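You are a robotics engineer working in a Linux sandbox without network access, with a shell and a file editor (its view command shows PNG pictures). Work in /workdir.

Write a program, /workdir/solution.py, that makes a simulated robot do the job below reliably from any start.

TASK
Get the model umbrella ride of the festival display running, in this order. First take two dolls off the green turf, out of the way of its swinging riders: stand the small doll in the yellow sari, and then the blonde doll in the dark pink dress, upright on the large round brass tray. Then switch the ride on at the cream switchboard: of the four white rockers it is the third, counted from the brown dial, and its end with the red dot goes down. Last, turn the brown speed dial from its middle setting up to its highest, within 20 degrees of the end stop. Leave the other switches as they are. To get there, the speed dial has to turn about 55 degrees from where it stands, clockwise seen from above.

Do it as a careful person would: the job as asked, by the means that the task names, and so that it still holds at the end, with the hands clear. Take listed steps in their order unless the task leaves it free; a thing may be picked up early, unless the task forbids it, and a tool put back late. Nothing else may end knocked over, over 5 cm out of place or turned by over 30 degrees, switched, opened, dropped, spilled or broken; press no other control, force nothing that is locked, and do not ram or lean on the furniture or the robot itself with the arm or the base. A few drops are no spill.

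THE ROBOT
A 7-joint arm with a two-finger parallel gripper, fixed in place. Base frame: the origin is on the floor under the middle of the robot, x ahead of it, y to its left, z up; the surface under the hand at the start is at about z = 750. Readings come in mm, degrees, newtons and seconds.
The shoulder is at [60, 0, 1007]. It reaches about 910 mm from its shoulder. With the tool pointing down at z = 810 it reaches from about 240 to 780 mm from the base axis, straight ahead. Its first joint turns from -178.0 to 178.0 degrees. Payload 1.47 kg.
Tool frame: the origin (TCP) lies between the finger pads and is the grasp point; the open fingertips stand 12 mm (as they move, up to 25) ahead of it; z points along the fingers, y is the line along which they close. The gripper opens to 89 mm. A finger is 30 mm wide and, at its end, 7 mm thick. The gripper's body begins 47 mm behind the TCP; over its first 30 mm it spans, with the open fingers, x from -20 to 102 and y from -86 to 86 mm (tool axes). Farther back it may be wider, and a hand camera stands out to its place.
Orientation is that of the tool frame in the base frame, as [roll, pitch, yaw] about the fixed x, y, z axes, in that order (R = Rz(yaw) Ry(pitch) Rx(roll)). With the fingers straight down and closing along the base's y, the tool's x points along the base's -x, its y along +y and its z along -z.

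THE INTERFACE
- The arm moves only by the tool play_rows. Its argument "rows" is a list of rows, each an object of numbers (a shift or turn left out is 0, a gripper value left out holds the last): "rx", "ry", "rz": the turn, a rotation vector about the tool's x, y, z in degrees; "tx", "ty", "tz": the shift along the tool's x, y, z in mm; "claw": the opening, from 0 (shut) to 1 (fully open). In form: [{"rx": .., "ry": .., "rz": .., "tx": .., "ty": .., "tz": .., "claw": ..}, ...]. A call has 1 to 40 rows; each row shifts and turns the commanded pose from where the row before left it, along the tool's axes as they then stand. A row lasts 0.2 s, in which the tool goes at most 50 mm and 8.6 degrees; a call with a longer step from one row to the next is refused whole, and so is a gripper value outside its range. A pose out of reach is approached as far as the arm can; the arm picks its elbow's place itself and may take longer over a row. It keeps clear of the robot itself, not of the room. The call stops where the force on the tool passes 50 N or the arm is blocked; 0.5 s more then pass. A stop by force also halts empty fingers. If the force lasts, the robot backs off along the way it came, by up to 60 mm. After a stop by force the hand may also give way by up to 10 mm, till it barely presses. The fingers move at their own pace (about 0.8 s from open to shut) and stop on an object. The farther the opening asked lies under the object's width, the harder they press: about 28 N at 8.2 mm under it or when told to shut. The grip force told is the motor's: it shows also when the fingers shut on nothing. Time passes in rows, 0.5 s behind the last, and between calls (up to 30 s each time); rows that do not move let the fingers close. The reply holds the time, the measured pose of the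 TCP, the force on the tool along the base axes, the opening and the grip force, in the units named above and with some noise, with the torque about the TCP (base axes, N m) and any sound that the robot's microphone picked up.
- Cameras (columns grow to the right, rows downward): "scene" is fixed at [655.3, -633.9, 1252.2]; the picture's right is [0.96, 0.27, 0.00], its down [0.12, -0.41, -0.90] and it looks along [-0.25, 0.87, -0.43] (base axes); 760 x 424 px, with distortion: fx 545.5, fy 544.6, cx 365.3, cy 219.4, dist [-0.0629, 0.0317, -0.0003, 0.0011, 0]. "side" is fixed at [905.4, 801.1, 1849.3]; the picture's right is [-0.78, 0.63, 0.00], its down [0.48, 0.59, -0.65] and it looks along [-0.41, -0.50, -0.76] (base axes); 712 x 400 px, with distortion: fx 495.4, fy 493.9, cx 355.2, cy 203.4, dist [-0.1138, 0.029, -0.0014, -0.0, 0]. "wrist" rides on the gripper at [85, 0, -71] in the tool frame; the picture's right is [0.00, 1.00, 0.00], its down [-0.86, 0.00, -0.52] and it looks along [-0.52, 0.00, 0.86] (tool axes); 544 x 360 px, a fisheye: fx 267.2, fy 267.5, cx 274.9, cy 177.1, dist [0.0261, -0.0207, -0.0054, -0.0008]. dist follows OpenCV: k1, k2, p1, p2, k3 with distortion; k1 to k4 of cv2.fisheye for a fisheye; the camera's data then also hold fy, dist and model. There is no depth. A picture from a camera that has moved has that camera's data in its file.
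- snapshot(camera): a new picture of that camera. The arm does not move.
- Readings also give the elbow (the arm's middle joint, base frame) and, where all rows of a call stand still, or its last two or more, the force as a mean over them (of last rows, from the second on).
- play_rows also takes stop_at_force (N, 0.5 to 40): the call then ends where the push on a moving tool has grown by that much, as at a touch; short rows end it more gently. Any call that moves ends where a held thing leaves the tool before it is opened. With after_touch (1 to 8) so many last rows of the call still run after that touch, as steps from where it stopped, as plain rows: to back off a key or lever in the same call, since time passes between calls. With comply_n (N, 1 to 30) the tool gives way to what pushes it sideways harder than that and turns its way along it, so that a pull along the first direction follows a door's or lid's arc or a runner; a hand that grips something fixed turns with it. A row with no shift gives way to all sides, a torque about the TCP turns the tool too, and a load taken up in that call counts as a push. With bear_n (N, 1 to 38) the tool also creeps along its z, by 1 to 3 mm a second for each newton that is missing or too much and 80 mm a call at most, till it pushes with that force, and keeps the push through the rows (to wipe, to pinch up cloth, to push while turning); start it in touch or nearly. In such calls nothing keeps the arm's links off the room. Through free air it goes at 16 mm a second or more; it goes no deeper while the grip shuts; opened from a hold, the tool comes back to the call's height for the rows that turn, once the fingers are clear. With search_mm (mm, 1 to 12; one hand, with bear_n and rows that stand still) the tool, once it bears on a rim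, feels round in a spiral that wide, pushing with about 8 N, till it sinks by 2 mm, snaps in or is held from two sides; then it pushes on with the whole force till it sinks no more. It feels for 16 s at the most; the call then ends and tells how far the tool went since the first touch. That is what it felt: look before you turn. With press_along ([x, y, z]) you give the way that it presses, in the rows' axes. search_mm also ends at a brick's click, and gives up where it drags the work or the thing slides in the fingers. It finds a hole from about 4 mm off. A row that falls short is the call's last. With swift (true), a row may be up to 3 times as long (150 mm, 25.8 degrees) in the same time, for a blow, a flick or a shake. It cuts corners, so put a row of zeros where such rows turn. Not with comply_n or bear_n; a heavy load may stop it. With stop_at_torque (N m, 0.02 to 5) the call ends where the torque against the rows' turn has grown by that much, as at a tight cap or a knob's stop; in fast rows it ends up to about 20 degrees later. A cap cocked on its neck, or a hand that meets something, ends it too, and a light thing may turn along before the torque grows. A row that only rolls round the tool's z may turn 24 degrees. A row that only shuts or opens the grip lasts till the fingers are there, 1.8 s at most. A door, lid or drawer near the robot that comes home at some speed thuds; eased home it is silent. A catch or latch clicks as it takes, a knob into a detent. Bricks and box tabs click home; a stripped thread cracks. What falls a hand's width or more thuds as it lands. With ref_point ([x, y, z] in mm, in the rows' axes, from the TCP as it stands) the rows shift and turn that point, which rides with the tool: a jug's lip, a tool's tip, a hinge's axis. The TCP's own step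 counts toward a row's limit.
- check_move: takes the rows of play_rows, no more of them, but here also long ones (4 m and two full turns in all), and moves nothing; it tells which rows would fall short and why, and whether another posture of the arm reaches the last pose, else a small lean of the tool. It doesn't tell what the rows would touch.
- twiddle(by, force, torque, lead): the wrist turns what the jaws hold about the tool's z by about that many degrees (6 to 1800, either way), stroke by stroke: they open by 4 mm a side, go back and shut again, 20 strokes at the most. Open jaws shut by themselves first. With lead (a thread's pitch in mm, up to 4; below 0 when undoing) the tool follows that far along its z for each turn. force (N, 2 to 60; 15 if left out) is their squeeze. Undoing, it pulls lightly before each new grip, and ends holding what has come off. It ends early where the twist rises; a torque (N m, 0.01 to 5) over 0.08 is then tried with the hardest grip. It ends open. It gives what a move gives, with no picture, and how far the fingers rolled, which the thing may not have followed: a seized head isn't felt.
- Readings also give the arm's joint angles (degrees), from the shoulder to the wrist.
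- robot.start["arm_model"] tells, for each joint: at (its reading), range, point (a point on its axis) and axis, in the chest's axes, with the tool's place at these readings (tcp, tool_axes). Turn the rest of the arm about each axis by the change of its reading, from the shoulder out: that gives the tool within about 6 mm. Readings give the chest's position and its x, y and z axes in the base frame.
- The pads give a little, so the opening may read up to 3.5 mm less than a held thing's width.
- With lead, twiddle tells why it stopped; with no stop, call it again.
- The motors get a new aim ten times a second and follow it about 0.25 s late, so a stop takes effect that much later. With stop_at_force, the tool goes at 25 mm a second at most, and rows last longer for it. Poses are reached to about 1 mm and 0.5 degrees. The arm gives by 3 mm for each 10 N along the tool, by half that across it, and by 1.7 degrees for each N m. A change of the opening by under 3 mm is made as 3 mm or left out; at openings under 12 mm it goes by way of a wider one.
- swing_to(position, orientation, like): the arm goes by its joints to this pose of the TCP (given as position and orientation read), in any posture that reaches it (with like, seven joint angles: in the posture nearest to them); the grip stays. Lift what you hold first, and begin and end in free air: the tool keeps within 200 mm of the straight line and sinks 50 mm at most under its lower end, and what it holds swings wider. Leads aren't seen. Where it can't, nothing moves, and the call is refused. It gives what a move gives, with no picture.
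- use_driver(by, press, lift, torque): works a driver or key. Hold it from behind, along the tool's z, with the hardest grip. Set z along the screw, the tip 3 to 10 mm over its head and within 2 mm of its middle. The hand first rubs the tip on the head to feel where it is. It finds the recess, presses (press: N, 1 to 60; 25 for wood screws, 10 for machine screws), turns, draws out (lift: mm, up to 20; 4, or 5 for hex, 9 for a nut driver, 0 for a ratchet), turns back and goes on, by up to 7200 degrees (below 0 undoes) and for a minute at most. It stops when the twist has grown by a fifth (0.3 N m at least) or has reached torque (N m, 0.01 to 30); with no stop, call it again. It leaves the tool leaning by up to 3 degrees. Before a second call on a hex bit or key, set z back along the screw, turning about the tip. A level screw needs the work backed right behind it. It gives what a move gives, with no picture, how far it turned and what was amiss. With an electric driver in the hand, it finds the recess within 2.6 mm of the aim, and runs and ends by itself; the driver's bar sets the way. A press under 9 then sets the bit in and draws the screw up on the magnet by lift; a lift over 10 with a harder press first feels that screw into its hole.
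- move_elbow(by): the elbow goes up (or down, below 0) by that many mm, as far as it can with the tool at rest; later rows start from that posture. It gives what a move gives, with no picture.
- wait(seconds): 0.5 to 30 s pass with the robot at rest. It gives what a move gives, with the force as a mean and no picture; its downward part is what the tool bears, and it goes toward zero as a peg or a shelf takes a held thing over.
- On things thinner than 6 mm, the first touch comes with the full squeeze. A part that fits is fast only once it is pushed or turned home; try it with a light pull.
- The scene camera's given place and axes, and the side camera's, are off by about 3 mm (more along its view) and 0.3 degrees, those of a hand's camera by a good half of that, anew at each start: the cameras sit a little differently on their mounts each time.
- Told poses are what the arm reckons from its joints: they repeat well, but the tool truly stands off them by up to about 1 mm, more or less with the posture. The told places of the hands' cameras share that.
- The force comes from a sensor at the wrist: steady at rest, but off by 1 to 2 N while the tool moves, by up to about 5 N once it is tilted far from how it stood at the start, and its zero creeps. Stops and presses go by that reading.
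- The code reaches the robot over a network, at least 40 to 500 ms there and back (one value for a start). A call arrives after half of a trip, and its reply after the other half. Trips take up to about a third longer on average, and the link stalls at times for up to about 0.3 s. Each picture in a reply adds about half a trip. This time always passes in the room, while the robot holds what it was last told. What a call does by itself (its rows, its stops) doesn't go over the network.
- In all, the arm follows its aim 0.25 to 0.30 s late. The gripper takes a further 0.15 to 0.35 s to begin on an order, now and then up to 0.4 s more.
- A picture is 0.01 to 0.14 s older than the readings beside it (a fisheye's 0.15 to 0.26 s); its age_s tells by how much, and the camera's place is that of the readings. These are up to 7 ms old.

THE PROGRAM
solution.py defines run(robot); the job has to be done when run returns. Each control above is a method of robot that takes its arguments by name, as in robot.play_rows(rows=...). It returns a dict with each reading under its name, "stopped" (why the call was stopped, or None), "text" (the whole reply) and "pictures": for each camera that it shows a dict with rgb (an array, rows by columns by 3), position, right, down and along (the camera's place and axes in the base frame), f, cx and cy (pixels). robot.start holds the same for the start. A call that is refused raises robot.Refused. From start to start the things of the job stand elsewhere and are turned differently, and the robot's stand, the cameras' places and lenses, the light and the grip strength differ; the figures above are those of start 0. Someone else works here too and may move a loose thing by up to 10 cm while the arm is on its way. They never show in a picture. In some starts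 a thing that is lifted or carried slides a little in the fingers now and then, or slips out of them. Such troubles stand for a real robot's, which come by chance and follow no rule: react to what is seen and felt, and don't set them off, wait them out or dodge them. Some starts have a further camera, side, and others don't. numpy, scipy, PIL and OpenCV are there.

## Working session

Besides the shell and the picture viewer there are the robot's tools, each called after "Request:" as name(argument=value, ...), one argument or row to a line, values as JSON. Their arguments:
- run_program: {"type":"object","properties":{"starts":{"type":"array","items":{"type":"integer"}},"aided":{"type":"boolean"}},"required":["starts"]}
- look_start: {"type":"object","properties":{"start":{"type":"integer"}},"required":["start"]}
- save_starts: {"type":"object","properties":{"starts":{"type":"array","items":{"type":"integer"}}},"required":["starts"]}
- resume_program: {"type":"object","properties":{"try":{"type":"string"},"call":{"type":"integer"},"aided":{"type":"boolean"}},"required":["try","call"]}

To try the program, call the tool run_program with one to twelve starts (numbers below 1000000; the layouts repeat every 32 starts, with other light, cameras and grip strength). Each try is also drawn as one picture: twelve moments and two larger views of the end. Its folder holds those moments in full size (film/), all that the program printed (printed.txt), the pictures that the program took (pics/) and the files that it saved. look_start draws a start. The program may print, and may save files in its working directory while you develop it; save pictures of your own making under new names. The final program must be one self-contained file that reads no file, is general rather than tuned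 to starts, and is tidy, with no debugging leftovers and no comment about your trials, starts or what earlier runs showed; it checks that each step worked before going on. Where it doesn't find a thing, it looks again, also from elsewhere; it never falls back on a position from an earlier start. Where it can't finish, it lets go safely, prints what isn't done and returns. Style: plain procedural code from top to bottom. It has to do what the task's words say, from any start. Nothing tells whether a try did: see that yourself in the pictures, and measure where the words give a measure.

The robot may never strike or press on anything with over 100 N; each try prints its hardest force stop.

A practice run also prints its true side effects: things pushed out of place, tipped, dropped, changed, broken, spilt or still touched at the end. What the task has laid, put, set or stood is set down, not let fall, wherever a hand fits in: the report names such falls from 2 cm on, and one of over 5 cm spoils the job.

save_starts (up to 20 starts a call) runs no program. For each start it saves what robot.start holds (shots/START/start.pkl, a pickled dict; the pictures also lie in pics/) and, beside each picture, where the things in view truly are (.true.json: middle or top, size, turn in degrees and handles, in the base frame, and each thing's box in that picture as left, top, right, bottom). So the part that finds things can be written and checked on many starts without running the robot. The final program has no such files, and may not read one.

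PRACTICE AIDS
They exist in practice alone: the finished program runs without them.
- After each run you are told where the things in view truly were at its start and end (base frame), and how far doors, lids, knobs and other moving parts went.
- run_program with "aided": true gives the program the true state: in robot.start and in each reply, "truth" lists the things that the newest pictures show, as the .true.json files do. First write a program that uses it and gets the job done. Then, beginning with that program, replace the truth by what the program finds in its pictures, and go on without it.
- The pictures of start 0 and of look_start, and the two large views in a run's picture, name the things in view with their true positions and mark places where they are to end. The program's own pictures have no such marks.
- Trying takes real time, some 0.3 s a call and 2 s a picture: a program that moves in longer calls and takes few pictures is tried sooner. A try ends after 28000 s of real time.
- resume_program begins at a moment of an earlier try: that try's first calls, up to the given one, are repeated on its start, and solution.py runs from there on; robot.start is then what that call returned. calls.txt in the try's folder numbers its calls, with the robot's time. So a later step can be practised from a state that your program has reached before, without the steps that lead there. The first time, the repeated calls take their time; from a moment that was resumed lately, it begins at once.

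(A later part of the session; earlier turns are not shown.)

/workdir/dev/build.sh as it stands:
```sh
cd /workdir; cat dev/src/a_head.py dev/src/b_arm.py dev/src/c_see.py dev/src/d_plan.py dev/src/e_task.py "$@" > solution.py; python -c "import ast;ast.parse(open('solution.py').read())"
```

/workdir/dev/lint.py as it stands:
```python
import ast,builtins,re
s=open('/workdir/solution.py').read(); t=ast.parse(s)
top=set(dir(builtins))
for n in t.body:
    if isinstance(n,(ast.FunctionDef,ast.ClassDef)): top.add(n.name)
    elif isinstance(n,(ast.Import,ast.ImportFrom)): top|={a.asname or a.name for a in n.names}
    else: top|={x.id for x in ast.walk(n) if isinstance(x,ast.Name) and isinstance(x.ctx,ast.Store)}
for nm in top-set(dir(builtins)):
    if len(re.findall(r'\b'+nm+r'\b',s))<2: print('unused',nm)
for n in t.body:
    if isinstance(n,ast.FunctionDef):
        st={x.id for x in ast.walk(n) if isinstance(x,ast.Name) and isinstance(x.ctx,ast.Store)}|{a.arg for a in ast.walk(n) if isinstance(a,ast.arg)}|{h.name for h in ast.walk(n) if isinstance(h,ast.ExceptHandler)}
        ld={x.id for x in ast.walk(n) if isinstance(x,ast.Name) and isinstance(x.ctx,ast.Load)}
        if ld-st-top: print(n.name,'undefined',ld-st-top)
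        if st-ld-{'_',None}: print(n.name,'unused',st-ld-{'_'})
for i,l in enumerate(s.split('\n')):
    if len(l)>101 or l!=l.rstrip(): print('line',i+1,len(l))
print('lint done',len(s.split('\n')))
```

```bash
cd /workdir; sh dev/build.sh; python dev/lint.py; cp solution.py dev/solution_044.py; tail -45 solution.py; grep -c "" solution.py; python -c "print([(n,n%32) for n in range(6001,6013)])"
```

```text
lint done 1697
    except (Trouble, ctx.robot.Refused) as trouble:
        print(f"The hand could not be taken clear: {trouble}.")


def make_dolls():
    """The two dolls in the order of the job.

    Each is stood up by its hold, or else shifted by its waist. Its hold lies between the two
    widths, and the fingers had better not close along the awkward direction.
    """
    sari = SimpleNamespace(
        name="the doll in the yellow sari", balls=SARI_BALLS, pose=None, views=[], soft=True,
        hold=np.array([3.0, 1.0, 132.0]), waist=np.array([4.0, -2.0, 88.0]),
        widths=(14.0, 60.0), awkward=1.3 * heading(142.0))
    blonde = SimpleNamespace(
        name="the blonde doll", balls=BLONDE_BALLS, pose=None, views=[], soft=False,
        hold=np.array([-8.0, 2.0, 145.0]), waist=np.array([-1.0, -1.0, 52.0]),
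        widths=(50.0, 78.0), awkward=1.8 * heading(17.0))
    return [sari, blonde]


def run(robot):
    """Do the steps in their order; a step that fails is begun again, a few times in all."""
    ctx = connect(robot)
    ctx.dolls = make_dolls()
    steps = [(survey, "finding the things"),
             (stand_sari, "standing the doll in the yellow sari on the tray"),
             (stand_blonde, "standing the blonde doll on the tray"),
             (switch_on, "switching the ride on"),
             (turn_up, "turning the dial up"),
             (withdraw, "taking the hand clear")]
    setbacks = 0
    while steps and setbacks < 4:
        step, name = steps[0]
        try:
            step(ctx)
            steps.pop(0)
        except (Trouble, robot.Refused) as trouble:
            print(f"While {name}: {trouble}.")
            setbacks += 1
            recover(ctx)
    if steps:
        print("Not done: " + "; ".join(name for _, name in steps) + ".")
    else:
        print("The job is done.")
1696
[(6001, 17), (6002, 18), (6003, 19), (6004, 20), (6005, 21), (6006, 22), (6007, 23), (6008, 24), (6009, 25), (6010, 26), (6011, 27), (6012, 28)]
```

Request:
run_program(
  starts=[6001,6002,6003,6004,6005,6006,6007,6008,6009,6010,6011,6012],
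)

```text
start 6001: the program ran to its end; ended at 285 s after 183 calls; force stops 1, the hardest at 50 N; side effects: none; picture: runs/044_start6001/film.png
truly, at the start (base frame, mm): yellow sari doll middle [800.0, 305.0, 841.0], turned -68.0 degrees; large brass tray middle [383.0, -61.0, 760.0], turned -163.0 degrees; blonde doll middle [774.0, -307.0, 842.0], turned -55.0 degrees; umbrella switch middle [624.0, -282.0, 802.0], turned to -0.0 degrees (shut 0.0, open 24.0); speed dial middle [625.0, -443.0, 813.0], turned to 60.0 degrees (shut 0.0, open 120.0); swing switch middle [624.0, -235.0, 802.0], turned to -0.0 degrees (shut 0.0, open 24.0); carousel switch middle [624.0, -329.0, 802.0], turned to -0.0 degrees (shut 0.0, open 24.0); lights switch middle [625.0, -376.0, 802.0], turned to 24.0 degrees (shut 0.0, open 24.0); small potted plant middle [623.0, -3.0, 825.0], turned -90.0 degrees; blonde doll's right arm middle [741.0, -291.0, 851.0], turned to 62.0 degrees (shut 0.0, open 130.0); sponge middle [350.0, -490.0, 766.0]; blonde doll's left arm middle [784.0, -327.0, 841.0], turned to 6.0 degrees (shut 0.0, open 130.0)
truly, at the end (base frame, mm): yellow sari doll middle [397.0, -19.0, 839.0], turned -161.0 degrees; large brass tray middle [383.0, -61.0, 760.0], turned -163.0 degrees; blonde doll middle [369.0, -116.0, 840.0], turned 93.0 degrees; umbrella switch middle [625.0, -282.0, 802.0], turned to 24.0 degrees (shut 0.0, open 24.0); speed dial middle [625.0, -443.0, 813.0], turned to 115.4 degrees (shut 0.0, open 120.0); blonde doll's right arm middle [389.0, -147.0, 849.0], turned to 61.9 degrees (shut 0.0, open 130.0); blonde doll's left arm middle [371.0, -94.0, 839.0], turned to 6.0 degrees (shut 0.0, open 130.0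); swing switch middle [624.0, -235.0, 802.0], turned to -0.0 degrees (shut 0.0, open 24.0); carousel switch middle [624.0, -329.0, 802.0], turned to -0.0 degrees (shut 0.0, open 24.0)
truly, parts that move: umbrella switch turns from 0 (shut) to 24 (open) degrees: -0 at the start, -0 to 24 on the way, 24 at the end; speed dial turns from 0 (shut) to 120 (open) degrees: 60 at the start, 60 to 115.4 on the way, 115.4 at the end; swing switch turns from 0 (shut) to 24 (open) degrees: -0 at the start, -0 to -0 on the way, -0 at the end; carousel switch turns from 0 (shut) to 24 (open) degrees: -0 at the start, -0 to -0 on the way, -0 at the end; lights switch turns from 0 (shut) to 24 (open) degrees: 24 at the start, 24 to 24 on the way, 24 at the end; blonde doll's right arm turns from 0 (shut) to 130 (open) degrees: 62 at the start, 61.9 to 62 on the way, 61.9 at the end; blonde doll's left arm turns from 0 (shut) to 130 (open) degrees: 6 at the start, 6 to 6 on the way, 6 at the end; umbrella ride canopy turns from 0 (shut) to 360 (open) degrees: -0 at the start, -0 to 2681 on the way, 2681 at the end
The job is done.

start 6002: the program ran to its end; ended at 303 s after 188 calls; force stops 0; side effects: none; picture: runs/044_start6002/film.png
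truly, at the start (base frame, mm): yellow sari doll middle [596.0, 357.0, 841.0], turned 165.0 degrees; large brass tray middle [369.0, 278.0, 760.0], turned -12.0 degrees; blonde doll middle [865.0, 149.0, 842.0], turned 153.0 degrees; umbrella switch middle [574.0, -132.0, 802.0], turned to -0.0 degrees (shut 0.0, open 24.0); speed dial middle [575.0, -293.0, 813.0], turned to 60.0 degrees (shut 0.0, open 120.0); sponge middle [300.0, -340.0, 766.0]; lights switch middle [575.0, -226.0, 802.0], turned to 24.0 degrees (shut 0.0, open 24.0); spray bottle trigger middle [412.0, -685.0, 975.0], turned to -0.0 degrees (shut 0.0, open 20.0); carousel switch middle [574.0, -179.0, 802.0], turned to -0.0 degrees (shut 0.0, open 24.0)
truly, at the end (base frame, mm): yellow sari doll middle [364.0, 333.0, 839.0], turned -144.0 degrees; large brass tray middle [369.0, 278.0, 760.0], turned -12.0 degrees; blonde doll middle [409.0, 242.0, 840.0], turned -69.0 degrees; umbrella switch middle [575.0, -132.0, 802.0], turned to 24.0 degrees (shut 0.0, open 24.0); speed dial middle [575.0, -293.0, 813.0], turned to 114.4 degrees (shut 0.0, open 120.0); carousel switch middle [574.0, -179.0, 802.0], turned to -0.0 degrees (shut 0.0, open 24.0); lights switch middle [575.0, -226.0, 802.0], turned to 24.0 degrees (shut 0.0, open 24.0); swing switch middle [574.0, -85.0, 802.0], turned to -0.0 degrees (shut 0.0, open 24.0)
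truly, parts that move: umbrella switch turns from 0 (shut) to 24 (open) degrees: -0 at the start, -0 to 24 on the way, 24 at the end; speed dial turns from 0 (shut) to 120 (open) degrees: 60 at the start, 60 to 114.4 on the way, 114.4 at the end; lights switch turns from 0 (shut) to 24 (open) degrees: 24 at the start, 24 to 24 on the way, 24 at the end; spray bottle trigger turns from 0 (shut) to 20 (open) degrees: -0 at the start, -0 to -0 on the way, -0 at the end; carousel switch turns from 0 (shut) to 24 (open) degrees: -0 at the start, -0 to -0 on the way, -0 at the end; swing switch turns from 0 (shut) to 24 (open) degrees: -0 at the start, -0 to -0 on the way, -0 at the end; canopy tassel turns from -60 (shut) to 60 (open) degrees: 0 at the start, 0 to 2.3 on the way, 2.3 at the end; umbrella ride canopy turns from 0 (shut) to 360 (open) degrees: -0 at the start, -0 to 2587.4 on the way, 2587.4 at the end
The job is done.

start 6003: the program ran to its end; ended at 432 s after 279 calls; force stops 1, the hardest at 51 N; side effects: none; picture: runs/044_start6003/film.png
truly, at the start (base frame, mm): yellow sari doll middle [662.0, 184.0, 841.0], turned -20.0 degrees; large brass tray middle [352.0, -212.0, 760.0], turned 105.0 degrees; blonde doll middle [889.0, -88.0, 842.0], turned -80.0 degrees; umbrella switch middle [574.0, -332.0, 802.0], turned to -0.0 degrees (shut 0.0, open 24.0); speed dial middle [575.0, -493.0, 813.0], turned to 60.0 degrees (shut 0.0, open 120.0); swing switch middle [574.0, -285.0, 802.0], turned to -0.0 degrees (shut 0.0, open 24.0); carousel switch middle [574.0, -379.0, 802.0], turned to -0.0 degrees (shut 0.0, open 24.0); sponge middle [300.0, -540.0, 766.0]; lights switch middle [575.0, -426.0, 802.0], turned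 to 24.0 degrees (shut 0.0, open 24.0)
truly, at the end (base frame, mm): yellow sari doll middle [308.0, -218.0, 839.0], turned -174.0 degrees; large brass tray middle [352.0, -212.0, 760.0], turned 105.0 degrees; blonde doll middle [408.0, -197.0, 840.0], turned 175.0 degrees; umbrella switch middle [575.0, -332.0, 802.0], turned to 24.0 degrees (shut 0.0, open 24.0); speed dial middle [575.0, -493.0, 813.0], turned to 114.6 degrees (shut 0.0, open 120.0); blonde doll's left arm middle [386.0, -193.0, 839.0], turned to 0.4 degrees (shut 0.0, open 130.0); blonde doll's right arm middle [441.0, -184.0, 846.0], turned to 50.7 degrees (shut 0.0, open 130.0); swing switch middle [574.0, -285.0, 802.0], turned to -0.0 degrees (shut 0.0, open 24.0); carousel switch middle [574.0, -379.0, 802.0], turned to -0.0 degrees (shut 0.0, open 24.0); lights switch middle [575.0, -426.0, 802.0], turned to 24.0 degrees (shut 0.0, open 24.0)
truly, parts that move: umbrella switch turns from 0 (shut) to 24 (open) degrees: -0 at the start, -0 to 24 on the way, 24 at the end; speed dial turns from 0 (shut) to 120 (open) degrees: 60 at the start, 60 to 114.6 on the way, 114.6 at the end; swing switch turns from 0 (shut) to 24 (open) degrees: -0 at the start, -0 to -0 on the way, -0 at the end; carousel switch turns from 0 (shut) to 24 (open) degrees: -0 at the start, -0 to -0 on the way, -0 at the end; lights switch turns from 0 (shut) to 24 (open) degrees: 24 at the start, 24 to 24 on the way, 24 at the end; canopy tassel turns from -60 (shut) to 60 (open) degrees: 0 at the start, 0 to 0.9 on the way, 0 at the end; umbrella ride canopy turns from 0 (shut) to 360 (open) degrees: -0 at the start, -48.3 to 2353.7 on the way, 2353.7 at the end; rose-frocked doll rider turns from -70 (shut) to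 70 (open) degrees: -0 at the start, -3.4 to 7.3 on the way, 3.2 at the end
The job is done.

start 6004: the program ran to its end; ended at 280 s after 179 calls; force stops 0; side effects: none; picture: runs/044_start6004/film.png
truly, at the start (base frame, mm): yellow sari doll middle [825.0, 336.0, 841.0], turned -72.0 degrees; large brass tray middle [319.0, -209.0, 760.0], turned -75.0 degrees; blonde doll middle [854.0, -46.0, 842.0], turned 65.0 degrees; umbrella switch middle [574.0, -332.0, 802.0], turned to -0.0 degrees (shut 0.0, open 24.0); speed dial middle [575.0, -493.0, 813.0], turned to 60.0 degrees (shut 0.0, open 120.0); small potted plant middle [573.0, 57.0, 825.0], turned -90.0 degrees; rose-frocked doll rider middle [756.0, 78.0, 868.0], turned to -0.0 degrees (shut -70.0, open 70.0); blue-frocked doll rider middle [756.0, 159.0, 868.0], turned to -0.0 degrees (shut -70.0, open 70.0); umbrella ride canopy middle [812.0, 119.0, 1041.0], turned to -0.0 degrees (shut 0.0, open 360.0)
truly, at the end (base frame, mm): yellow sari doll middle [289.0, -234.0, 839.0], turned 124.0 degrees; large brass tray middle [319.0, -209.0, 760.0], turned -75.0 degrees; blonde doll middle [368.0, -173.0, 840.0], turned -99.0 degrees; umbrella switch middle [575.0, -332.0, 802.0], turned to 24.0 degrees (shut 0.0, open 24.0); speed dial middle [575.0, -493.0, 813.0], turned to 116.7 degrees (shut 0.0, open 120.0); blonde doll's left arm middle [361.0, -195.0, 839.0], turned to 6.0 degrees (shut 0.0, open 130.0); blonde doll's right arm middle [355.0, -138.0, 849.0], turned to 61.9 degrees (shut 0.0, open 130.0); swing switch middle [574.0, -285.0, 802.0], turned to -0.0 degrees (shut 0.0, open 24.0); carousel switch middle [574.0, -379.0, 802.0], turned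 to -0.0 degrees (shut 0.0, open 24.0); lights switch middle [575.0, -426.0, 802.0], turned to 24.0 degrees (shut 0.0, open 24.0)
truly, parts that move: umbrella switch turns from 0 (shut) to 24 (open) degrees: -0 at the start, -0 to 24 on the way, 24 at the end; speed dial turns from 0 (shut) to 120 (open) degrees: 60 at the start, 60 to 116.7 on the way, 116.7 at the end; rose-frocked doll rider turns from -70 (shut) to 70 (open) degrees: -0 at the start, -0 to 3.2 on the way, 3.2 at the end; blue-frocked doll rider turns from -70 (shut) to 70 (open) degrees: -0 at the start, -0 to 3.3 on the way, 3.2 at the end; umbrella ride canopy turns from 0 (shut) to 360 (open) degrees: -0 at the start, -0 to 2525.6 on the way, 2525.6 at the end; swing switch turns from 0 (shut) to 24 (open) degrees: -0 at the start, -0 to -0 on the way, -0 at the end; carousel switch turns from 0 (shut) to 24 (open) degrees: -0 at the start, -0 to -0 on the way, -0 at the end; lights switch turns from 0 (shut) to 24 (open) degrees: 24 at the start, 24 to 24 on the way, 24 at the end
The job is done.

start 6005: the program ran to its end; ended at 283 s after 182 calls; force stops 0; side effects: none; picture: runs/044_start6005/film.png
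truly, at the start (base frame, mm): yellow sari doll middle [691.0, 401.0, 841.0], turned 8.0 degrees; large brass tray middle [363.0, 112.0, 760.0], turned -71.0 degrees; blonde doll middle [874.0, -135.0, 842.0], turned -17.0 degrees; umbrella switch middle [574.0, -232.0, 802.0], turned to -0.0 degrees (shut 0.0, open 24.0); speed dial middle [575.0, -393.0, 813.0], turned to 60.0 degrees (shut 0.0, open 120.0); swing switch middle [574.0, -185.0, 802.0], turned to -0.0 degrees (shut 0.0, open 24.0); carousel switch middle [574.0, -279.0, 802.0], turned to -0.0 degrees (shut 0.0, open 24.0); lights switch middle [575.0, -326.0, 802.0], turned to 24.0 degrees (shut 0.0, open 24.0); small potted plant middle [573.0, 25.0, 825.0], turned -90.0 degrees
truly, at the end (base frame, mm): yellow sari doll middle [363.0, 160.0, 839.0], turned -69.0 degrees; large brass tray middle [363.0, 112.0, 760.0], turned -71.0 degrees; blonde doll middle [363.0, 58.0, 840.0], turned 118.0 degrees; umbrella switch middle [575.0, -232.0, 802.0], turned to 24.0 degrees (shut 0.0, open 24.0); speed dial middle [575.0, -393.0, 813.0], turned to 114.6 degrees (shut 0.0, open 120.0); carousel switch middle [574.0, -279.0, 802.0], turned to -0.0 degrees (shut 0.0, open 24.0); lights switch middle [575.0, -326.0, 802.0], turned to 24.0 degrees (shut 0.0, open 24.0); swing switch middle [574.0, -185.0, 802.0], turned to -0.0 degrees (shut 0.0, open 24.0); blonde doll's right arm middle [394.0, 38.0, 849.0], turned to 61.9 degrees (shut 0.0, open 130.0)
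truly, parts that move: umbrella switch turns from 0 (shut) to 24 (open) degrees: -0 at the start, -0 to 24 on the way, 24 at the end; speed dial turns from 0 (shut) to 120 (open) degrees: 60 at the start, 60 to 114.6 on the way, 114.6 at the end; swing switch turns from 0 (shut) to 24 (open) degrees: -0 at the start, -0 to -0 on the way, -0 at the end; carousel switch turns from 0 (shut) to 24 (open) degrees: -0 at the start, -0 to -0 on the way, -0 at the end; lights switch turns from 0 (shut) to 24 (open) degrees: 24 at the start, 24 to 24 on the way, 24 at the end; canopy tassel turns from -60 (shut) to 60 (open) degrees: 0 at the start, 0 to 0 on the way, 0 at the end; umbrella ride canopy turns from 0 (shut) to 360 (open) degrees: -0 at the start, -0 to 1827.4 on the way, 1827.4 at the end; rose-frocked doll rider turns from -70 (shut) to 70 (open) degrees: -0 at the start, -0.7 to 3.2 on the way, 3.2 at the end
The job is done.

start 6006: the program ran to its end; ended at 268 s after 177 calls; force stops 0; side effects: none; picture: runs/044_start6006/film.png
truly, at the start (base frame, mm): yellow sari doll middle [653.0, 310.0, 841.0], turned 163.0 degrees; large brass tray middle [333.0, -47.0, 760.0], turned 132.0 degrees; blonde doll middle [844.0, -164.0, 842.0], turned 35.0 degrees; umbrella switch middle [574.0, -232.0, 802.0], turned to -0.0 degrees (shut 0.0, open 24.0); speed dial middle [575.0, -393.0, 813.0], turned to 60.0 degrees (shut 0.0, open 120.0); small potted plant middle [573.0, 26.0, 825.0], turned -90.0 degrees; canopy tassel middle [767.0, 167.0, 1005.0], turned to 0.0 degrees (shut -60.0, open 60.0)
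truly, at the end (base frame, mm): yellow sari doll middle [349.0, -11.0, 839.0], turned 22.0 degrees; large brass tray middle [333.0, -47.0, 760.0], turned 132.0 degrees; blonde doll middle [308.0, -94.0, 840.0], turned 108.0 degrees; umbrella switch middle [576.0, -232.0, 802.0], turned to 24.0 degrees (shut 0.0, open 24.0); speed dial middle [575.0, -393.0, 813.0], turned to 114.6 degrees (shut 0.0, open 120.0); blonde doll's right arm middle [336.0, -119.0, 849.0], turned to 61.9 degrees (shut 0.0, open 130.0); blonde doll's left arm middle [304.0, -71.0, 839.0], turned to 6.0 degrees (shut 0.0, open 130.0); carousel switch middle [574.0, -279.0, 802.0], turned to -0.0 degrees (shut 0.0, open 24.0); lights switch middle [576.0, -326.0, 802.0], turned to 24.0 degrees (shut 0.0, open 24.0); swing switch middle [574.0, -185.0, 802.0], turned to -0.0 degrees (shut 0.0, open 24.0)
truly, parts that move: umbrella switch turns from 0 (shut) to 24 (open) degrees: -0 at the start, -0 to 24 on the way, 24 at the end; speed dial turns from 0 (shut) to 120 (open) degrees: 60 at the start, 60 to 114.6 on the way, 114.6 at the end; canopy tassel turns from -60 (shut) to 60 (open) degrees: 0 at the start, 0 to 2.2 on the way, 2.2 at the end; carousel switch turns from 0 (shut) to 24 (open) degrees: -0 at the start, -0 to -0 on the way, -0 at the end; lights switch turns from 0 (shut) to 24 (open) degrees: 24 at the start, 24 to 24 on the way, 24 at the end; swing switch turns from 0 (shut) to 24 (open) degrees: -0 at the start, -0 to -0 on the way, -0 at the end; umbrella ride canopy turns from 0 (shut) to 360 (open) degrees: -0 at the start, -0 to 1916.1 on the way, 1916.1 at the end; rose-frocked doll rider turns from -70 (shut) to 70 (open) degrees: -0 at the start, -0 to 3.2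 on the way, 3.2 at the end
The job is done.

start 6007: the program ran to its end; ended at 362 s after 178 calls; force stops 0; side effects: none; picture: runs/044_start6007/film.png
truly, at the start (base frame, mm): yellow sari doll middle [612.0, 360.0, 841.0], turned 132.0 degrees; large brass tray middle [361.0, 211.0, 760.0], turned 132.0 degrees; blonde doll middle [930.0, -92.0, 842.0], turned -78.0 degrees; umbrella switch middle [574.0, -232.0, 802.0], turned to -0.0 degrees (shut 0.0, open 24.0); speed dial middle [575.0, -393.0, 813.0], turned to 60.0 degrees (shut 0.0, open 120.0); swing switch middle [574.0, -185.0, 802.0], turned to -0.0 degrees (shut 0.0, open 24.0); carousel switch middle [574.0, -279.0, 802.0], turned to -0.0 degrees (shut 0.0, open 24.0); small potted plant middle [670.0, -14.0, 825.0], turned -90.0 degrees; lights switch middle [575.0, -326.0, 802.0], turned to 24.0 degrees (shut 0.0, open 24.0)
truly, at the end (base frame, mm): yellow sari doll middle [361.0, 257.0, 839.0], turned -175.0 degrees; large brass tray middle [361.0, 211.0, 760.0], turned 132.0 degrees; blonde doll middle [386.0, 158.0, 840.0], turned 57.0 degrees; umbrella switch middle [575.0, -232.0, 802.0], turned to 24.0 degrees (shut 0.0, open 24.0); speed dial middle [575.0, -393.0, 813.0], turned to 114.4 degrees (shut 0.0, open 120.0); carousel switch middle [574.0, -279.0, 802.0], turned to -0.0 degrees (shut 0.0, open 24.0); lights switch middle [575.0, -326.0, 802.0], turned to 24.0 degrees (shut 0.0, open 24.0); swing switch middle [574.0, -185.0, 802.0], turned to -0.0 degrees (shut 0.0, open 24.0)
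truly, parts that move: umbrella switch turns from 0 (shut) to 24 (open) degrees: -0 at the start, -0 to 24 on the way, 24 at the end; speed dial turns from 0 (shut) to 120 (open) degrees: 60 at the start, 60 to 114.4 on the way, 114.4 at the end; swing switch turns from 0 (shut) to 24 (open) degrees: -0 at the start, -0 to -0 on the way, -0 at the end; carousel switch turns from 0 (shut) to 24 (open) degrees: -0 at the start, -0 to -0 on the way, -0 at the end; lights switch turns from 0 (shut) to 24 (open) degrees: 24 at the start, 24 to 24 on the way, 24 at the end; canopy tassel turns from -60 (shut) to 60 (open) degrees: 0 at the start, 0 to 0 on the way, 0 at the end; umbrella ride canopy turns from 0 (shut) to 360 (open) degrees: -0 at the start, -0 to 2835 on the way, 2835 at the end; rose-frocked doll rider turns from -70 (shut) to 70 (open) degrees: -0 at the start, -0 to 3.2 on the way, 3.2 at the end
The job is done.

start 6008: the program ran to its end; ended at 282 s after 178 calls; force stops 0; side effects: none; picture: runs/044_start6008/film.png
truly, at the start (base frame, mm): yellow sari doll middle [703.0, 329.0, 841.0], turned 65.0 degrees; large brass tray middle [328.0, 123.0, 760.0], turned 72.0 degrees; blonde doll middle [934.0, 55.0, 842.0], turned 46.0 degrees; umbrella switch middle [574.0, -32.0, 802.0], turned to -0.0 degrees (shut 0.0, open 24.0); speed dial middle [575.0, -193.0, 813.0], turned to 60.0 degrees (shut 0.0, open 120.0); small potted plant middle [573.0, 148.0, 825.0], turned -90.0 degrees; swing switch middle [574.0, 15.0, 802.0], turned to -0.0 degrees (shut 0.0, open 24.0); carousel switch middle [574.0, -79.0, 802.0], turned to -0.0 degrees (shut 0.0, open 24.0); lights switch middle [575.0, -126.0, 802.0],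 turned to 24.0 degrees (shut 0.0, open 24.0)
truly, at the end (base frame, mm): yellow sari doll middle [305.0, 175.0, 839.0], turned 176.0 degrees; large brass tray middle [328.0, 123.0, 760.0], turned 72.0 degrees; blonde doll middle [334.0, 74.0, 840.0], turned 159.0 degrees; umbrella switch middle [576.0, -32.0, 802.0], turned to 24.0 degrees (shut 0.0, open 24.0); speed dial middle [575.0, -193.0, 813.0], turned to 114.0 degrees (shut 0.0, open 120.0); lights switch middle [575.0, -126.0, 802.0], turned to 24.0 degrees (shut 0.0, open 24.0); carousel switch middle [574.0, -79.0, 802.0], turned to -0.0 degrees (shut 0.0, open 24.0); blonde doll's right arm middle [371.0, 79.0, 849.0], turned to 61.9 degrees (shut 0.0, open 130.0); swing switch middle [574.0, 15.0, 802.0], turned to -0.0 degrees (shut 0.0, open 24.0)
truly, parts that move: umbrella switch turns from 0 (shut) to 24 (open) degrees: -0 at the start, -0 to 24 on the way, 24 at the end; speed dial turns from 0 (shut) to 120 (open) degrees: 60 at the start, 60 to 114.1 on the way, 114 at the end; swing switch turns from 0 (shut) to 24 (open) degrees: -0 at the start, -0 to -0 on the way, -0 at the end; carousel switch turns from 0 (shut) to 24 (open) degrees: -0 at the start, -0 to -0 on the way, -0 at the end; lights switch turns from 0 (shut) to 24 (open) degrees: 24 at the start, 24 to 24 on the way, 24 at the end; canopy tassel turns from -60 (shut) to 60 (open) degrees: 0 at the start, 0 to 2.3 on the way, 2.3 at the end; umbrella ride canopy turns from 0 (shut) to 360 (open) degrees: -0 at the start, -0 to 2458.6 on the way, 2458.6 at the end; blue-frocked doll rider turns from -70 (shut) to 70 (open) degrees: -0 at the start, -0 to 9.8 on the way, 3.2 at the end
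The job is done.

start 6009: the program ran to its end; ended at 322 s after 184 calls; force stops 0; side effects: none; picture: runs/044_start6009/film.png
truly, at the start (base frame, mm): yellow sari doll middle [704.0, 295.0, 841.0], turned 12.0 degrees; large brass tray middle [325.0, -32.0, 760.0], turned -96.0 degrees; blonde doll middle [810.0, -115.0, 842.0], turned 119.0 degrees; umbrella switch middle [574.0, -332.0, 802.0], turned to -0.0 degrees (shut 0.0, open 24.0); speed dial middle [575.0, -493.0, 813.0], turned to 60.0 degrees (shut 0.0, open 120.0); small potted plant middle [537.0, -114.0, 825.0], turned -90.0 degrees
truly, at the end (base frame, mm): yellow sari doll middle [341.0, 12.0, 839.0], turned -105.0 degrees; large brass tray middle [325.0, -32.0, 760.0], turned -96.0 degrees; blonde doll middle [305.0, -83.0, 840.0], turned -17.0 degrees; umbrella switch middle [575.0, -332.0, 802.0], turned to 24.0 degrees (shut 0.0, open 24.0); speed dial middle [575.0, -493.0, 813.0], turned to 115.0 degrees (shut 0.0, open 120.0); blonde doll's left arm middle [325.0, -92.0, 839.0], turned to 6.0 degrees (shut 0.0, open 130.0); blonde doll's right arm middle [268.0, -90.0, 849.0], turned to 61.9 degrees (shut 0.0, open 130.0); swing switch middle [574.0, -285.0, 802.0], turned to -0.0 degrees (shut 0.0, open 24.0); small potted plant middle [537.0, -114.0, 825.0], turned -90.0 degrees; carousel switch middle [574.0, -379.0, 802.0], turned to -0.0 degrees (shut 0.0, open 24.0); lights switch middle [575.0, -426.0, 802.0], turned to 24.0 degrees (shut 0.0, open 24.0)
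truly, parts that move: umbrella switch turns from 0 (shut) to 24 (open) degrees: -0 at the start, -0 to 24 on the way, 24 at the end; speed dial turns from 0 (shut) to 120 (open) degrees: 60 at the start, 60 to 115 on the way, 115 at the end; swing switch turns from 0 (shut) to 24 (open) degrees: -0 at the start, -0 to -0 on the way, -0 at the end; carousel switch turns from 0 (shut) to 24 (open) degrees: -0 at the start, -0 to -0 on the way, -0 at the end; canopy tassel turns from -60 (shut) to 60 (open) degrees: 0 at the start, 0 to 0 on the way, 0 at the end; umbrella ride canopy turns from 0 (shut) to 360 (open) degrees: -0 at the start, -0 to 2963.8 on the way, 2963.8 at the end; rose-frocked doll rider turns from -70 (shut) to 70 (open) degrees: -0 at the start, -0.3 to 3.2 on the way, 3.2 at the end; blue-frocked doll rider turns from -70 (shut) to 70 (open) degrees: -0 at the start, -0 to 3.3 on the way, 3.2 at the end
The job is done.

start 6010: the program ran to its end; ended at 334 s after 216 calls; force stops 0; side effects: none; picture: runs/044_start6010/film.png
truly, at the start (base frame, mm): yellow sari doll middle [780.0, 304.0, 841.0], turned 48.0 degrees; large brass tray middle [380.0, -233.0, 760.0], turned 170.0 degrees; blonde doll middle [912.0, 26.0, 842.0], turned 86.0 degrees; umbrella switch middle [624.0, -282.0, 802.0], turned to -0.0 degrees (shut 0.0, open 24.0); speed dial middle [625.0, -443.0, 813.0], turned to 60.0 degrees (shut 0.0, open 120.0)
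truly, at the end (base frame, mm): yellow sari doll middle [340.0, -267.0, 839.0], turned -105.0 degrees; large brass tray middle [380.0, -233.0, 760.0], turned 170.0 degrees; blonde doll middle [427.0, -202.0, 840.0], turned -98.0 degrees; umbrella switch middle [625.0, -282.0, 802.0], turned to 24.0 degrees (shut 0.0, open 24.0); speed dial middle [625.0, -443.0, 813.0], turned to 114.2 degrees (shut 0.0, open 120.0); blonde doll's left arm middle [420.0, -224.0, 839.0], turned to 6.0 degrees (shut 0.0, open 130.0); blonde doll's right arm middle [414.0, -168.0, 849.0], turned to 61.9 degrees (shut 0.0, open 130.0); swing switch middle [624.0, -235.0, 802.0], turned to -0.0 degrees (shut 0.0, open 24.0); carousel switch middle [624.0, -329.0, 802.0], turned to -0.0 degrees (shut 0.0, open 24.0)
truly, parts that move: umbrella switch turns from 0 (shut) to 24 (open) degrees: -0 at the start, -0 to 24 on the way, 24 at the end; speed dial turns from 0 (shut) to 120 (open) degrees: 60 at the start, 60 to 114.2 on the way, 114.2 at the end; swing switch turns from 0 (shut) to 24 (open) degrees: -0 at the start, -0 to -0 on the way, -0 at the end; canopy tassel turns from -60 (shut) to 60 (open) degrees: 0 at the start, 0 to 0 on the way, 0 at the end; umbrella ride canopy turns from 0 (shut) to 360 (open) degrees: -0 at the start, -0 to 2338.4 on the way, 2338.4 at the end; blue-frocked doll rider turns from -70 (shut) to 70 (open) degrees: -0 at the start, -0 to 3.2 on the way, 3.2 at the end; rose-frocked doll rider turns from -70 (shut) to 70 (open) degrees: -0 at the start, -0.9 to 3.2 on the way, 3.2 at the end; black-hatted doll rider turns from -70 (shut) to 70 (open) degrees: 0 at the start, 0 to 3.9 on the way, 3.6 at the end
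The job is done.

start 6011: the program ran to its end; ended at 285 s after 188 calls; force stops 0; side effects: none; picture: runs/044_start6011/film.png
truly, at the start (base frame, mm): yellow sari doll middle [639.0, 358.0, 841.0], turned -159.0 degrees; large brass tray middle [346.0, 362.0, 760.0], turned 165.0 degrees; blonde doll middle [941.0, 60.0, 842.0], turned 83.0 degrees; umbrella switch middle [574.0, -132.0, 802.0], turned to -0.0 degrees (shut 0.0, open 24.0); speed dial middle [575.0, -293.0, 813.0], turned to 60.0 degrees (shut 0.0, open 120.0); small potted plant middle [573.0, 178.0, 825.0], turned -90.0 degrees; umbrella ride canopy middle [812.0, 319.0, 1041.0], turned to -0.0 degrees (shut 0.0, open 360.0); rose-frocked doll rider middle [756.0, 278.0, 868.0], turned to -0.0 degrees (shut -70.0, open 70.0); blue-frocked doll rider middle [756.0, 359.0, 868.0], turned to -0.0 degrees (shut -70.0, open 70.0); floral-frocked doll rider middle [833.0, 253.0, 868.0], turned to -0.0 degrees (shut -70.0, open 70.0)
truly, at the end (base frame, mm): yellow sari doll middle [317.0, 401.0, 839.0], turned -156.0 degrees; large brass tray middle [346.0, 362.0, 760.0], turned 165.0 degrees; blonde doll middle [377.0, 314.0, 840.0], turned -126.0 degrees; umbrella switch middle [575.0, -132.0, 802.0], turned to 24.0 degrees (shut 0.0, open 24.0); speed dial middle [575.0, -293.0, 813.0], turned to 114.4 degrees (shut 0.0, open 120.0); carousel switch middle [574.0, -179.0, 802.0], turned to -0.0 degrees (shut 0.0, open 24.0); lights switch middle [575.0, -226.0, 802.0], turned to 24.0 degrees (shut 0.0, open 24.0); swing switch middle [574.0, -85.0, 802.0], turned to -0.0 degrees (shut 0.0, open 24.0)
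truly, parts that move: umbrella switch turns from 0 (shut) to 24 (open) degrees: -0 at the start, -0 to 24 on the way, 24 at the end; speed dial turns from 0 (shut) to 120 (open) degrees: 60 at the start, 60 to 114.4 on the way, 114.4 at the end; umbrella ride canopy turns from 0 (shut) to 360 (open) degrees: -0 at the start, -0 to 2593.8 on the way, 2593.8 at the end; rose-frocked doll rider turns from -70 (shut) to 70 (open) degrees: -0 at the start, -0 to 3.8 on the way, 3.2 at the end; blue-frocked doll rider turns from -70 (shut) to 70 (open) degrees: -0 at the start, -0 to 3.2 on the way, 3.2 at the end; floral-frocked doll rider turns from -70 (shut) to 70 (open) degrees: -0 at the start, -0 to 3.3 on the way, 3.2 at the end; lights switch turns from 0 (shut) to 24 (open) degrees: 24 at the start, 24 to 24 on the way, 24 at the end; carousel switch turns from 0 (shut) to 24 (open) degrees: -0 at the start, -0 to -0 on the way, -0 at the end
The job is done.

start 6012: the program ran to its end; ended at 279 s after 179 calls; force stops 0; side effects: none; picture: runs/044_start6012/film.png
truly, at the start (base frame, mm): yellow sari doll middle [661.0, 349.0, 841.0], turned -49.0 degrees; large brass tray middle [393.0, 137.0, 760.0], turned -147.0 degrees; blonde doll middle [789.0, -54.0, 842.0], turned 29.0 degrees; umbrella switch middle [624.0, -282.0, 802.0], turned to -0.0 degrees (shut 0.0, open 24.0); speed dial middle [625.0, -443.0, 813.0], turned to 60.0 degrees (shut 0.0, open 120.0); small potted plant middle [623.0, -95.0, 825.0], turned -90.0 degrees
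truly, at the end (base frame, mm): yellow sari doll middle [388.0, 180.0, 839.0], turned 6.0 degrees; large brass tray middle [393.0, 137.0, 760.0], turned -147.0 degrees; blonde doll middle [406.0, 78.0, 840.0], turned 104.0 degrees; umbrella switch middle [626.0, -282.0, 802.0], turned to 24.0 degrees (shut 0.0, open 24.0); speed dial middle [625.0, -443.0, 813.0], turned to 114.5 degrees (shut 0.0, open 120.0); swing switch middle [624.0, -235.0, 802.0], turned to -0.0 degrees (shut 0.0, open 24.0); carousel switch middle [624.0, -329.0, 802.0], turned to -0.0 degrees (shut 0.0, open 24.0)
truly, parts that move: umbrella switch turns from 0 (shut) to 24 (open) degrees: -0 at the start, -0 to 24 on the way, 24 at the end; speed dial turns from 0 (shut) to 120 (open) degrees: 60 at the start, 60 to 114.5 on the way, 114.5 at the end; swing switch turns from 0 (shut) to 24 (open) degrees: -0 at the start, -0 to -0 on the way, -0 at the end; blonde doll's right arm turns from 0 (shut) to 130 (open) degrees: 62 at the start, 61.9 to 62 on the way, 61.9 at the end; canopy tassel turns from -60 (shut) to 60 (open) degrees: 0 at the start, 0 to 0 on the way, 0 at the end; umbrella ride canopy turns from 0 (shut) to 360 (open) degrees: -0 at the start, -0 to 2741.6 on the way, 2741.6 at the end; blue-frocked doll rider turns from -70 (shut) to 70 (open) degrees: -0 at the start, -0 to 3.2 on the way, 3.2 at the end; rose-frocked doll rider turns from -70 (shut) to 70 (open) degrees: -0 at the start, -0.3 to 3.2 on the way, 3.2 at the end
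The job is done.
```

View /workdir/runs/044_start6003/film.png

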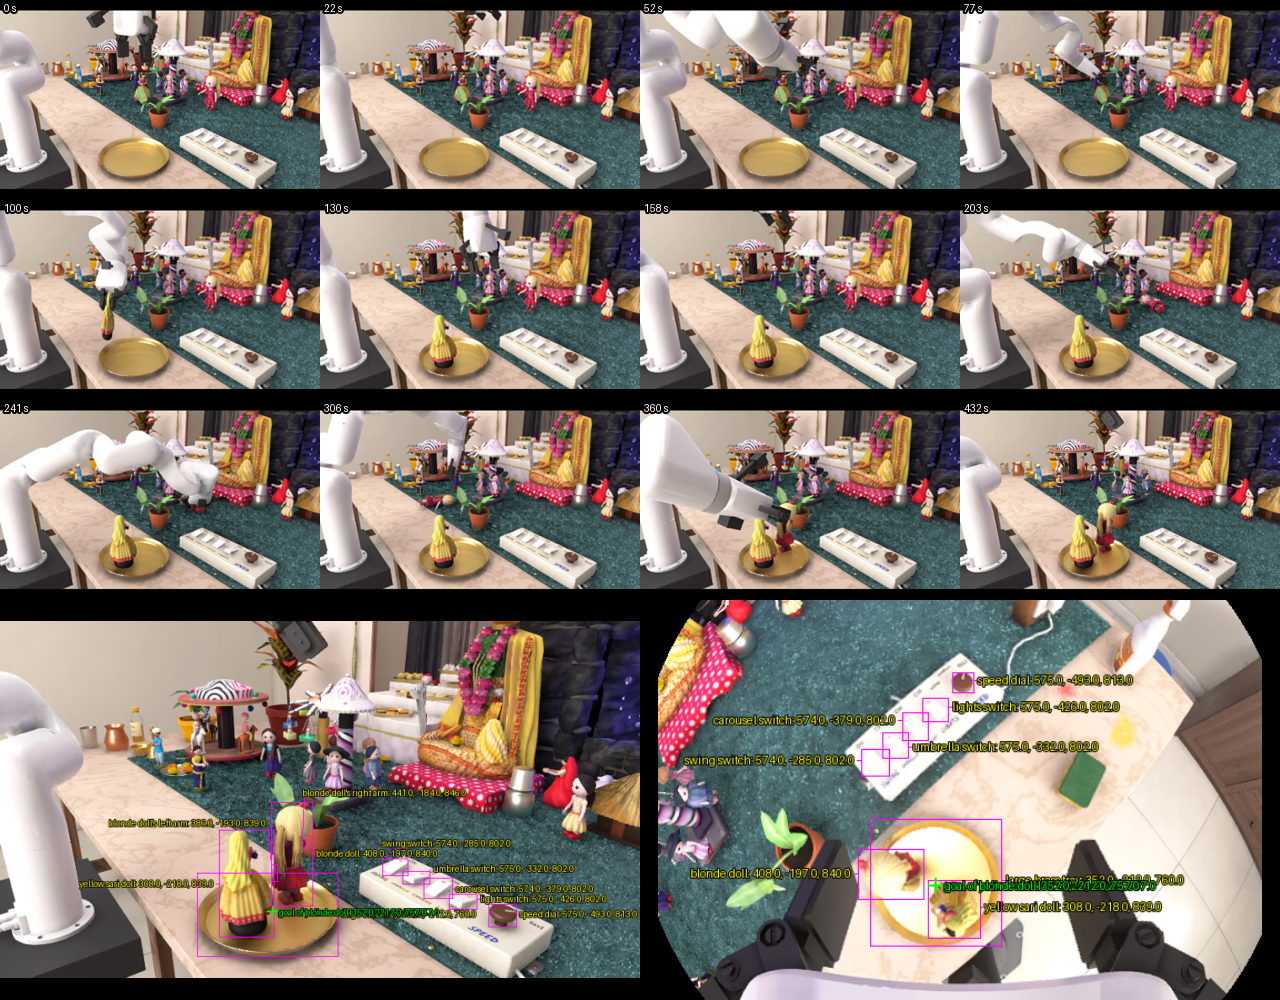

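```bash
cd /workdir/runs/044_start6003; ls . film pics | head -80; grep -n -i "stop\|heard\|thud" calls.txt | head -20; head -5 calls.txt | cut -c1-250
```

```text
.:
calls.txt
film
film.png
pics
printed.txt
solution.py

film:
00_0s.png
01_22s.png
02_52s.png
03_77s.png
04_100s.png
05_130s.png
06_158s.png
07_203s.png
08_241s.png
09_306s.png
10_360s.png
11_432s.png

pics:
000_scene.json
000_scene.png
000_side.json
000_side.png
000_wrist.json
000_wrist.png
005_wrist.json
005_wrist.png
008_wrist.json
008_wrist.png
012_wrist.json
012_wrist.png
015_wrist.json
015_wrist.png
019_wrist.json
019_wrist.png
022_wrist.json
022_wrist.png
026_wrist.json
026_wrist.png
029_wrist.json
029_wrist.png
035_wrist.json
035_wrist.png
044_wrist.json
044_wrist.png
052_wrist.json
052_wrist.png
056_wrist.json
056_wrist.png
079_wrist.json
079_wrist.png
092_wrist.json
092_wrist.png
096_wrist.json
096_wrist.png
105_wrist.json
105_wrist.png
113_wrist.json
113_wrist.png
121_wrist.json
121_wrist.png
124_wrist.json
124_wrist.png
137_wrist.json
137_wrist.png
151_wrist.json
151_wrist.png
155_wrist.json
155_wrist.png
175_wrist.json
175_wrist.png
180_wrist.json
180_wrist.png
183_wrist.json
183_wrist.png
212_wrist.json
1 1.2 s play_rows
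2 4.6 s swing_to
3 5.6 s wait
4 5.7 s snapshot
5 8.0 s swing_to
```

```bash
cd /workdir/runs/044_start6003; sed -n 95,125p calls.txt | tr '\n' ';'; python - <<'E'
from PIL import Image
fs=['113','121','124','137','151','155']
im=Image.new('RGB',(544*3,720))
for k,f in enumerate(fs): im.paste(Image.open(f'pics/{f}_wrist.png'),(544*(k%3),360*(k//3)))
im.resize((1224,540)).save('/workdir/dev/t.png')
E
python -c "print([(n,n%32) for n in range(6013,6033)])"
```

```text
95 155.0 s play_rows;96 158.2 s swing_to;97 158.4 s check_move;98 162.0 s play_rows;99 163.1 s wait;100 163.2 s snapshot;101 164.9 s play_rows;102 166.1 s wait;103 166.1 s snapshot;104 168.7 s play_rows;105 171.7 s play_rows;106 172.5 s play_rows;107 174.0 s play_rows;108 175.4 s play_rows;109 177.2 s play_rows;110 179.3 s play_rows;111 180.8 s play_rows;112 181.8 s play_rows;113 182.9 s wait;114 183.0 s snapshot;115 186.3 s play_rows;116 187.4 s wait;117 188.4 s check_move;118 192.2 s play_rows;119 196.4 s play_rows;120 197.5 s play_rows;121 197.6 s check_move;122 199.4 s play_rows;123 199.9 s check_move;124 202.8 s play_rows;125 203.9 s wait;[(6013, 29), (6014, 30), (6015, 31), (6016, 0), (6017, 1), (6018, 2), (6019, 3), (6020, 4), (6021, 5), (6022, 6), (6023, 7), (6024, 8), (6025, 9), (6026, 10), (6027, 11), (6028, 12), (6029, 13), (6030, 14), (6031, 15), (6032, 16)]
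```

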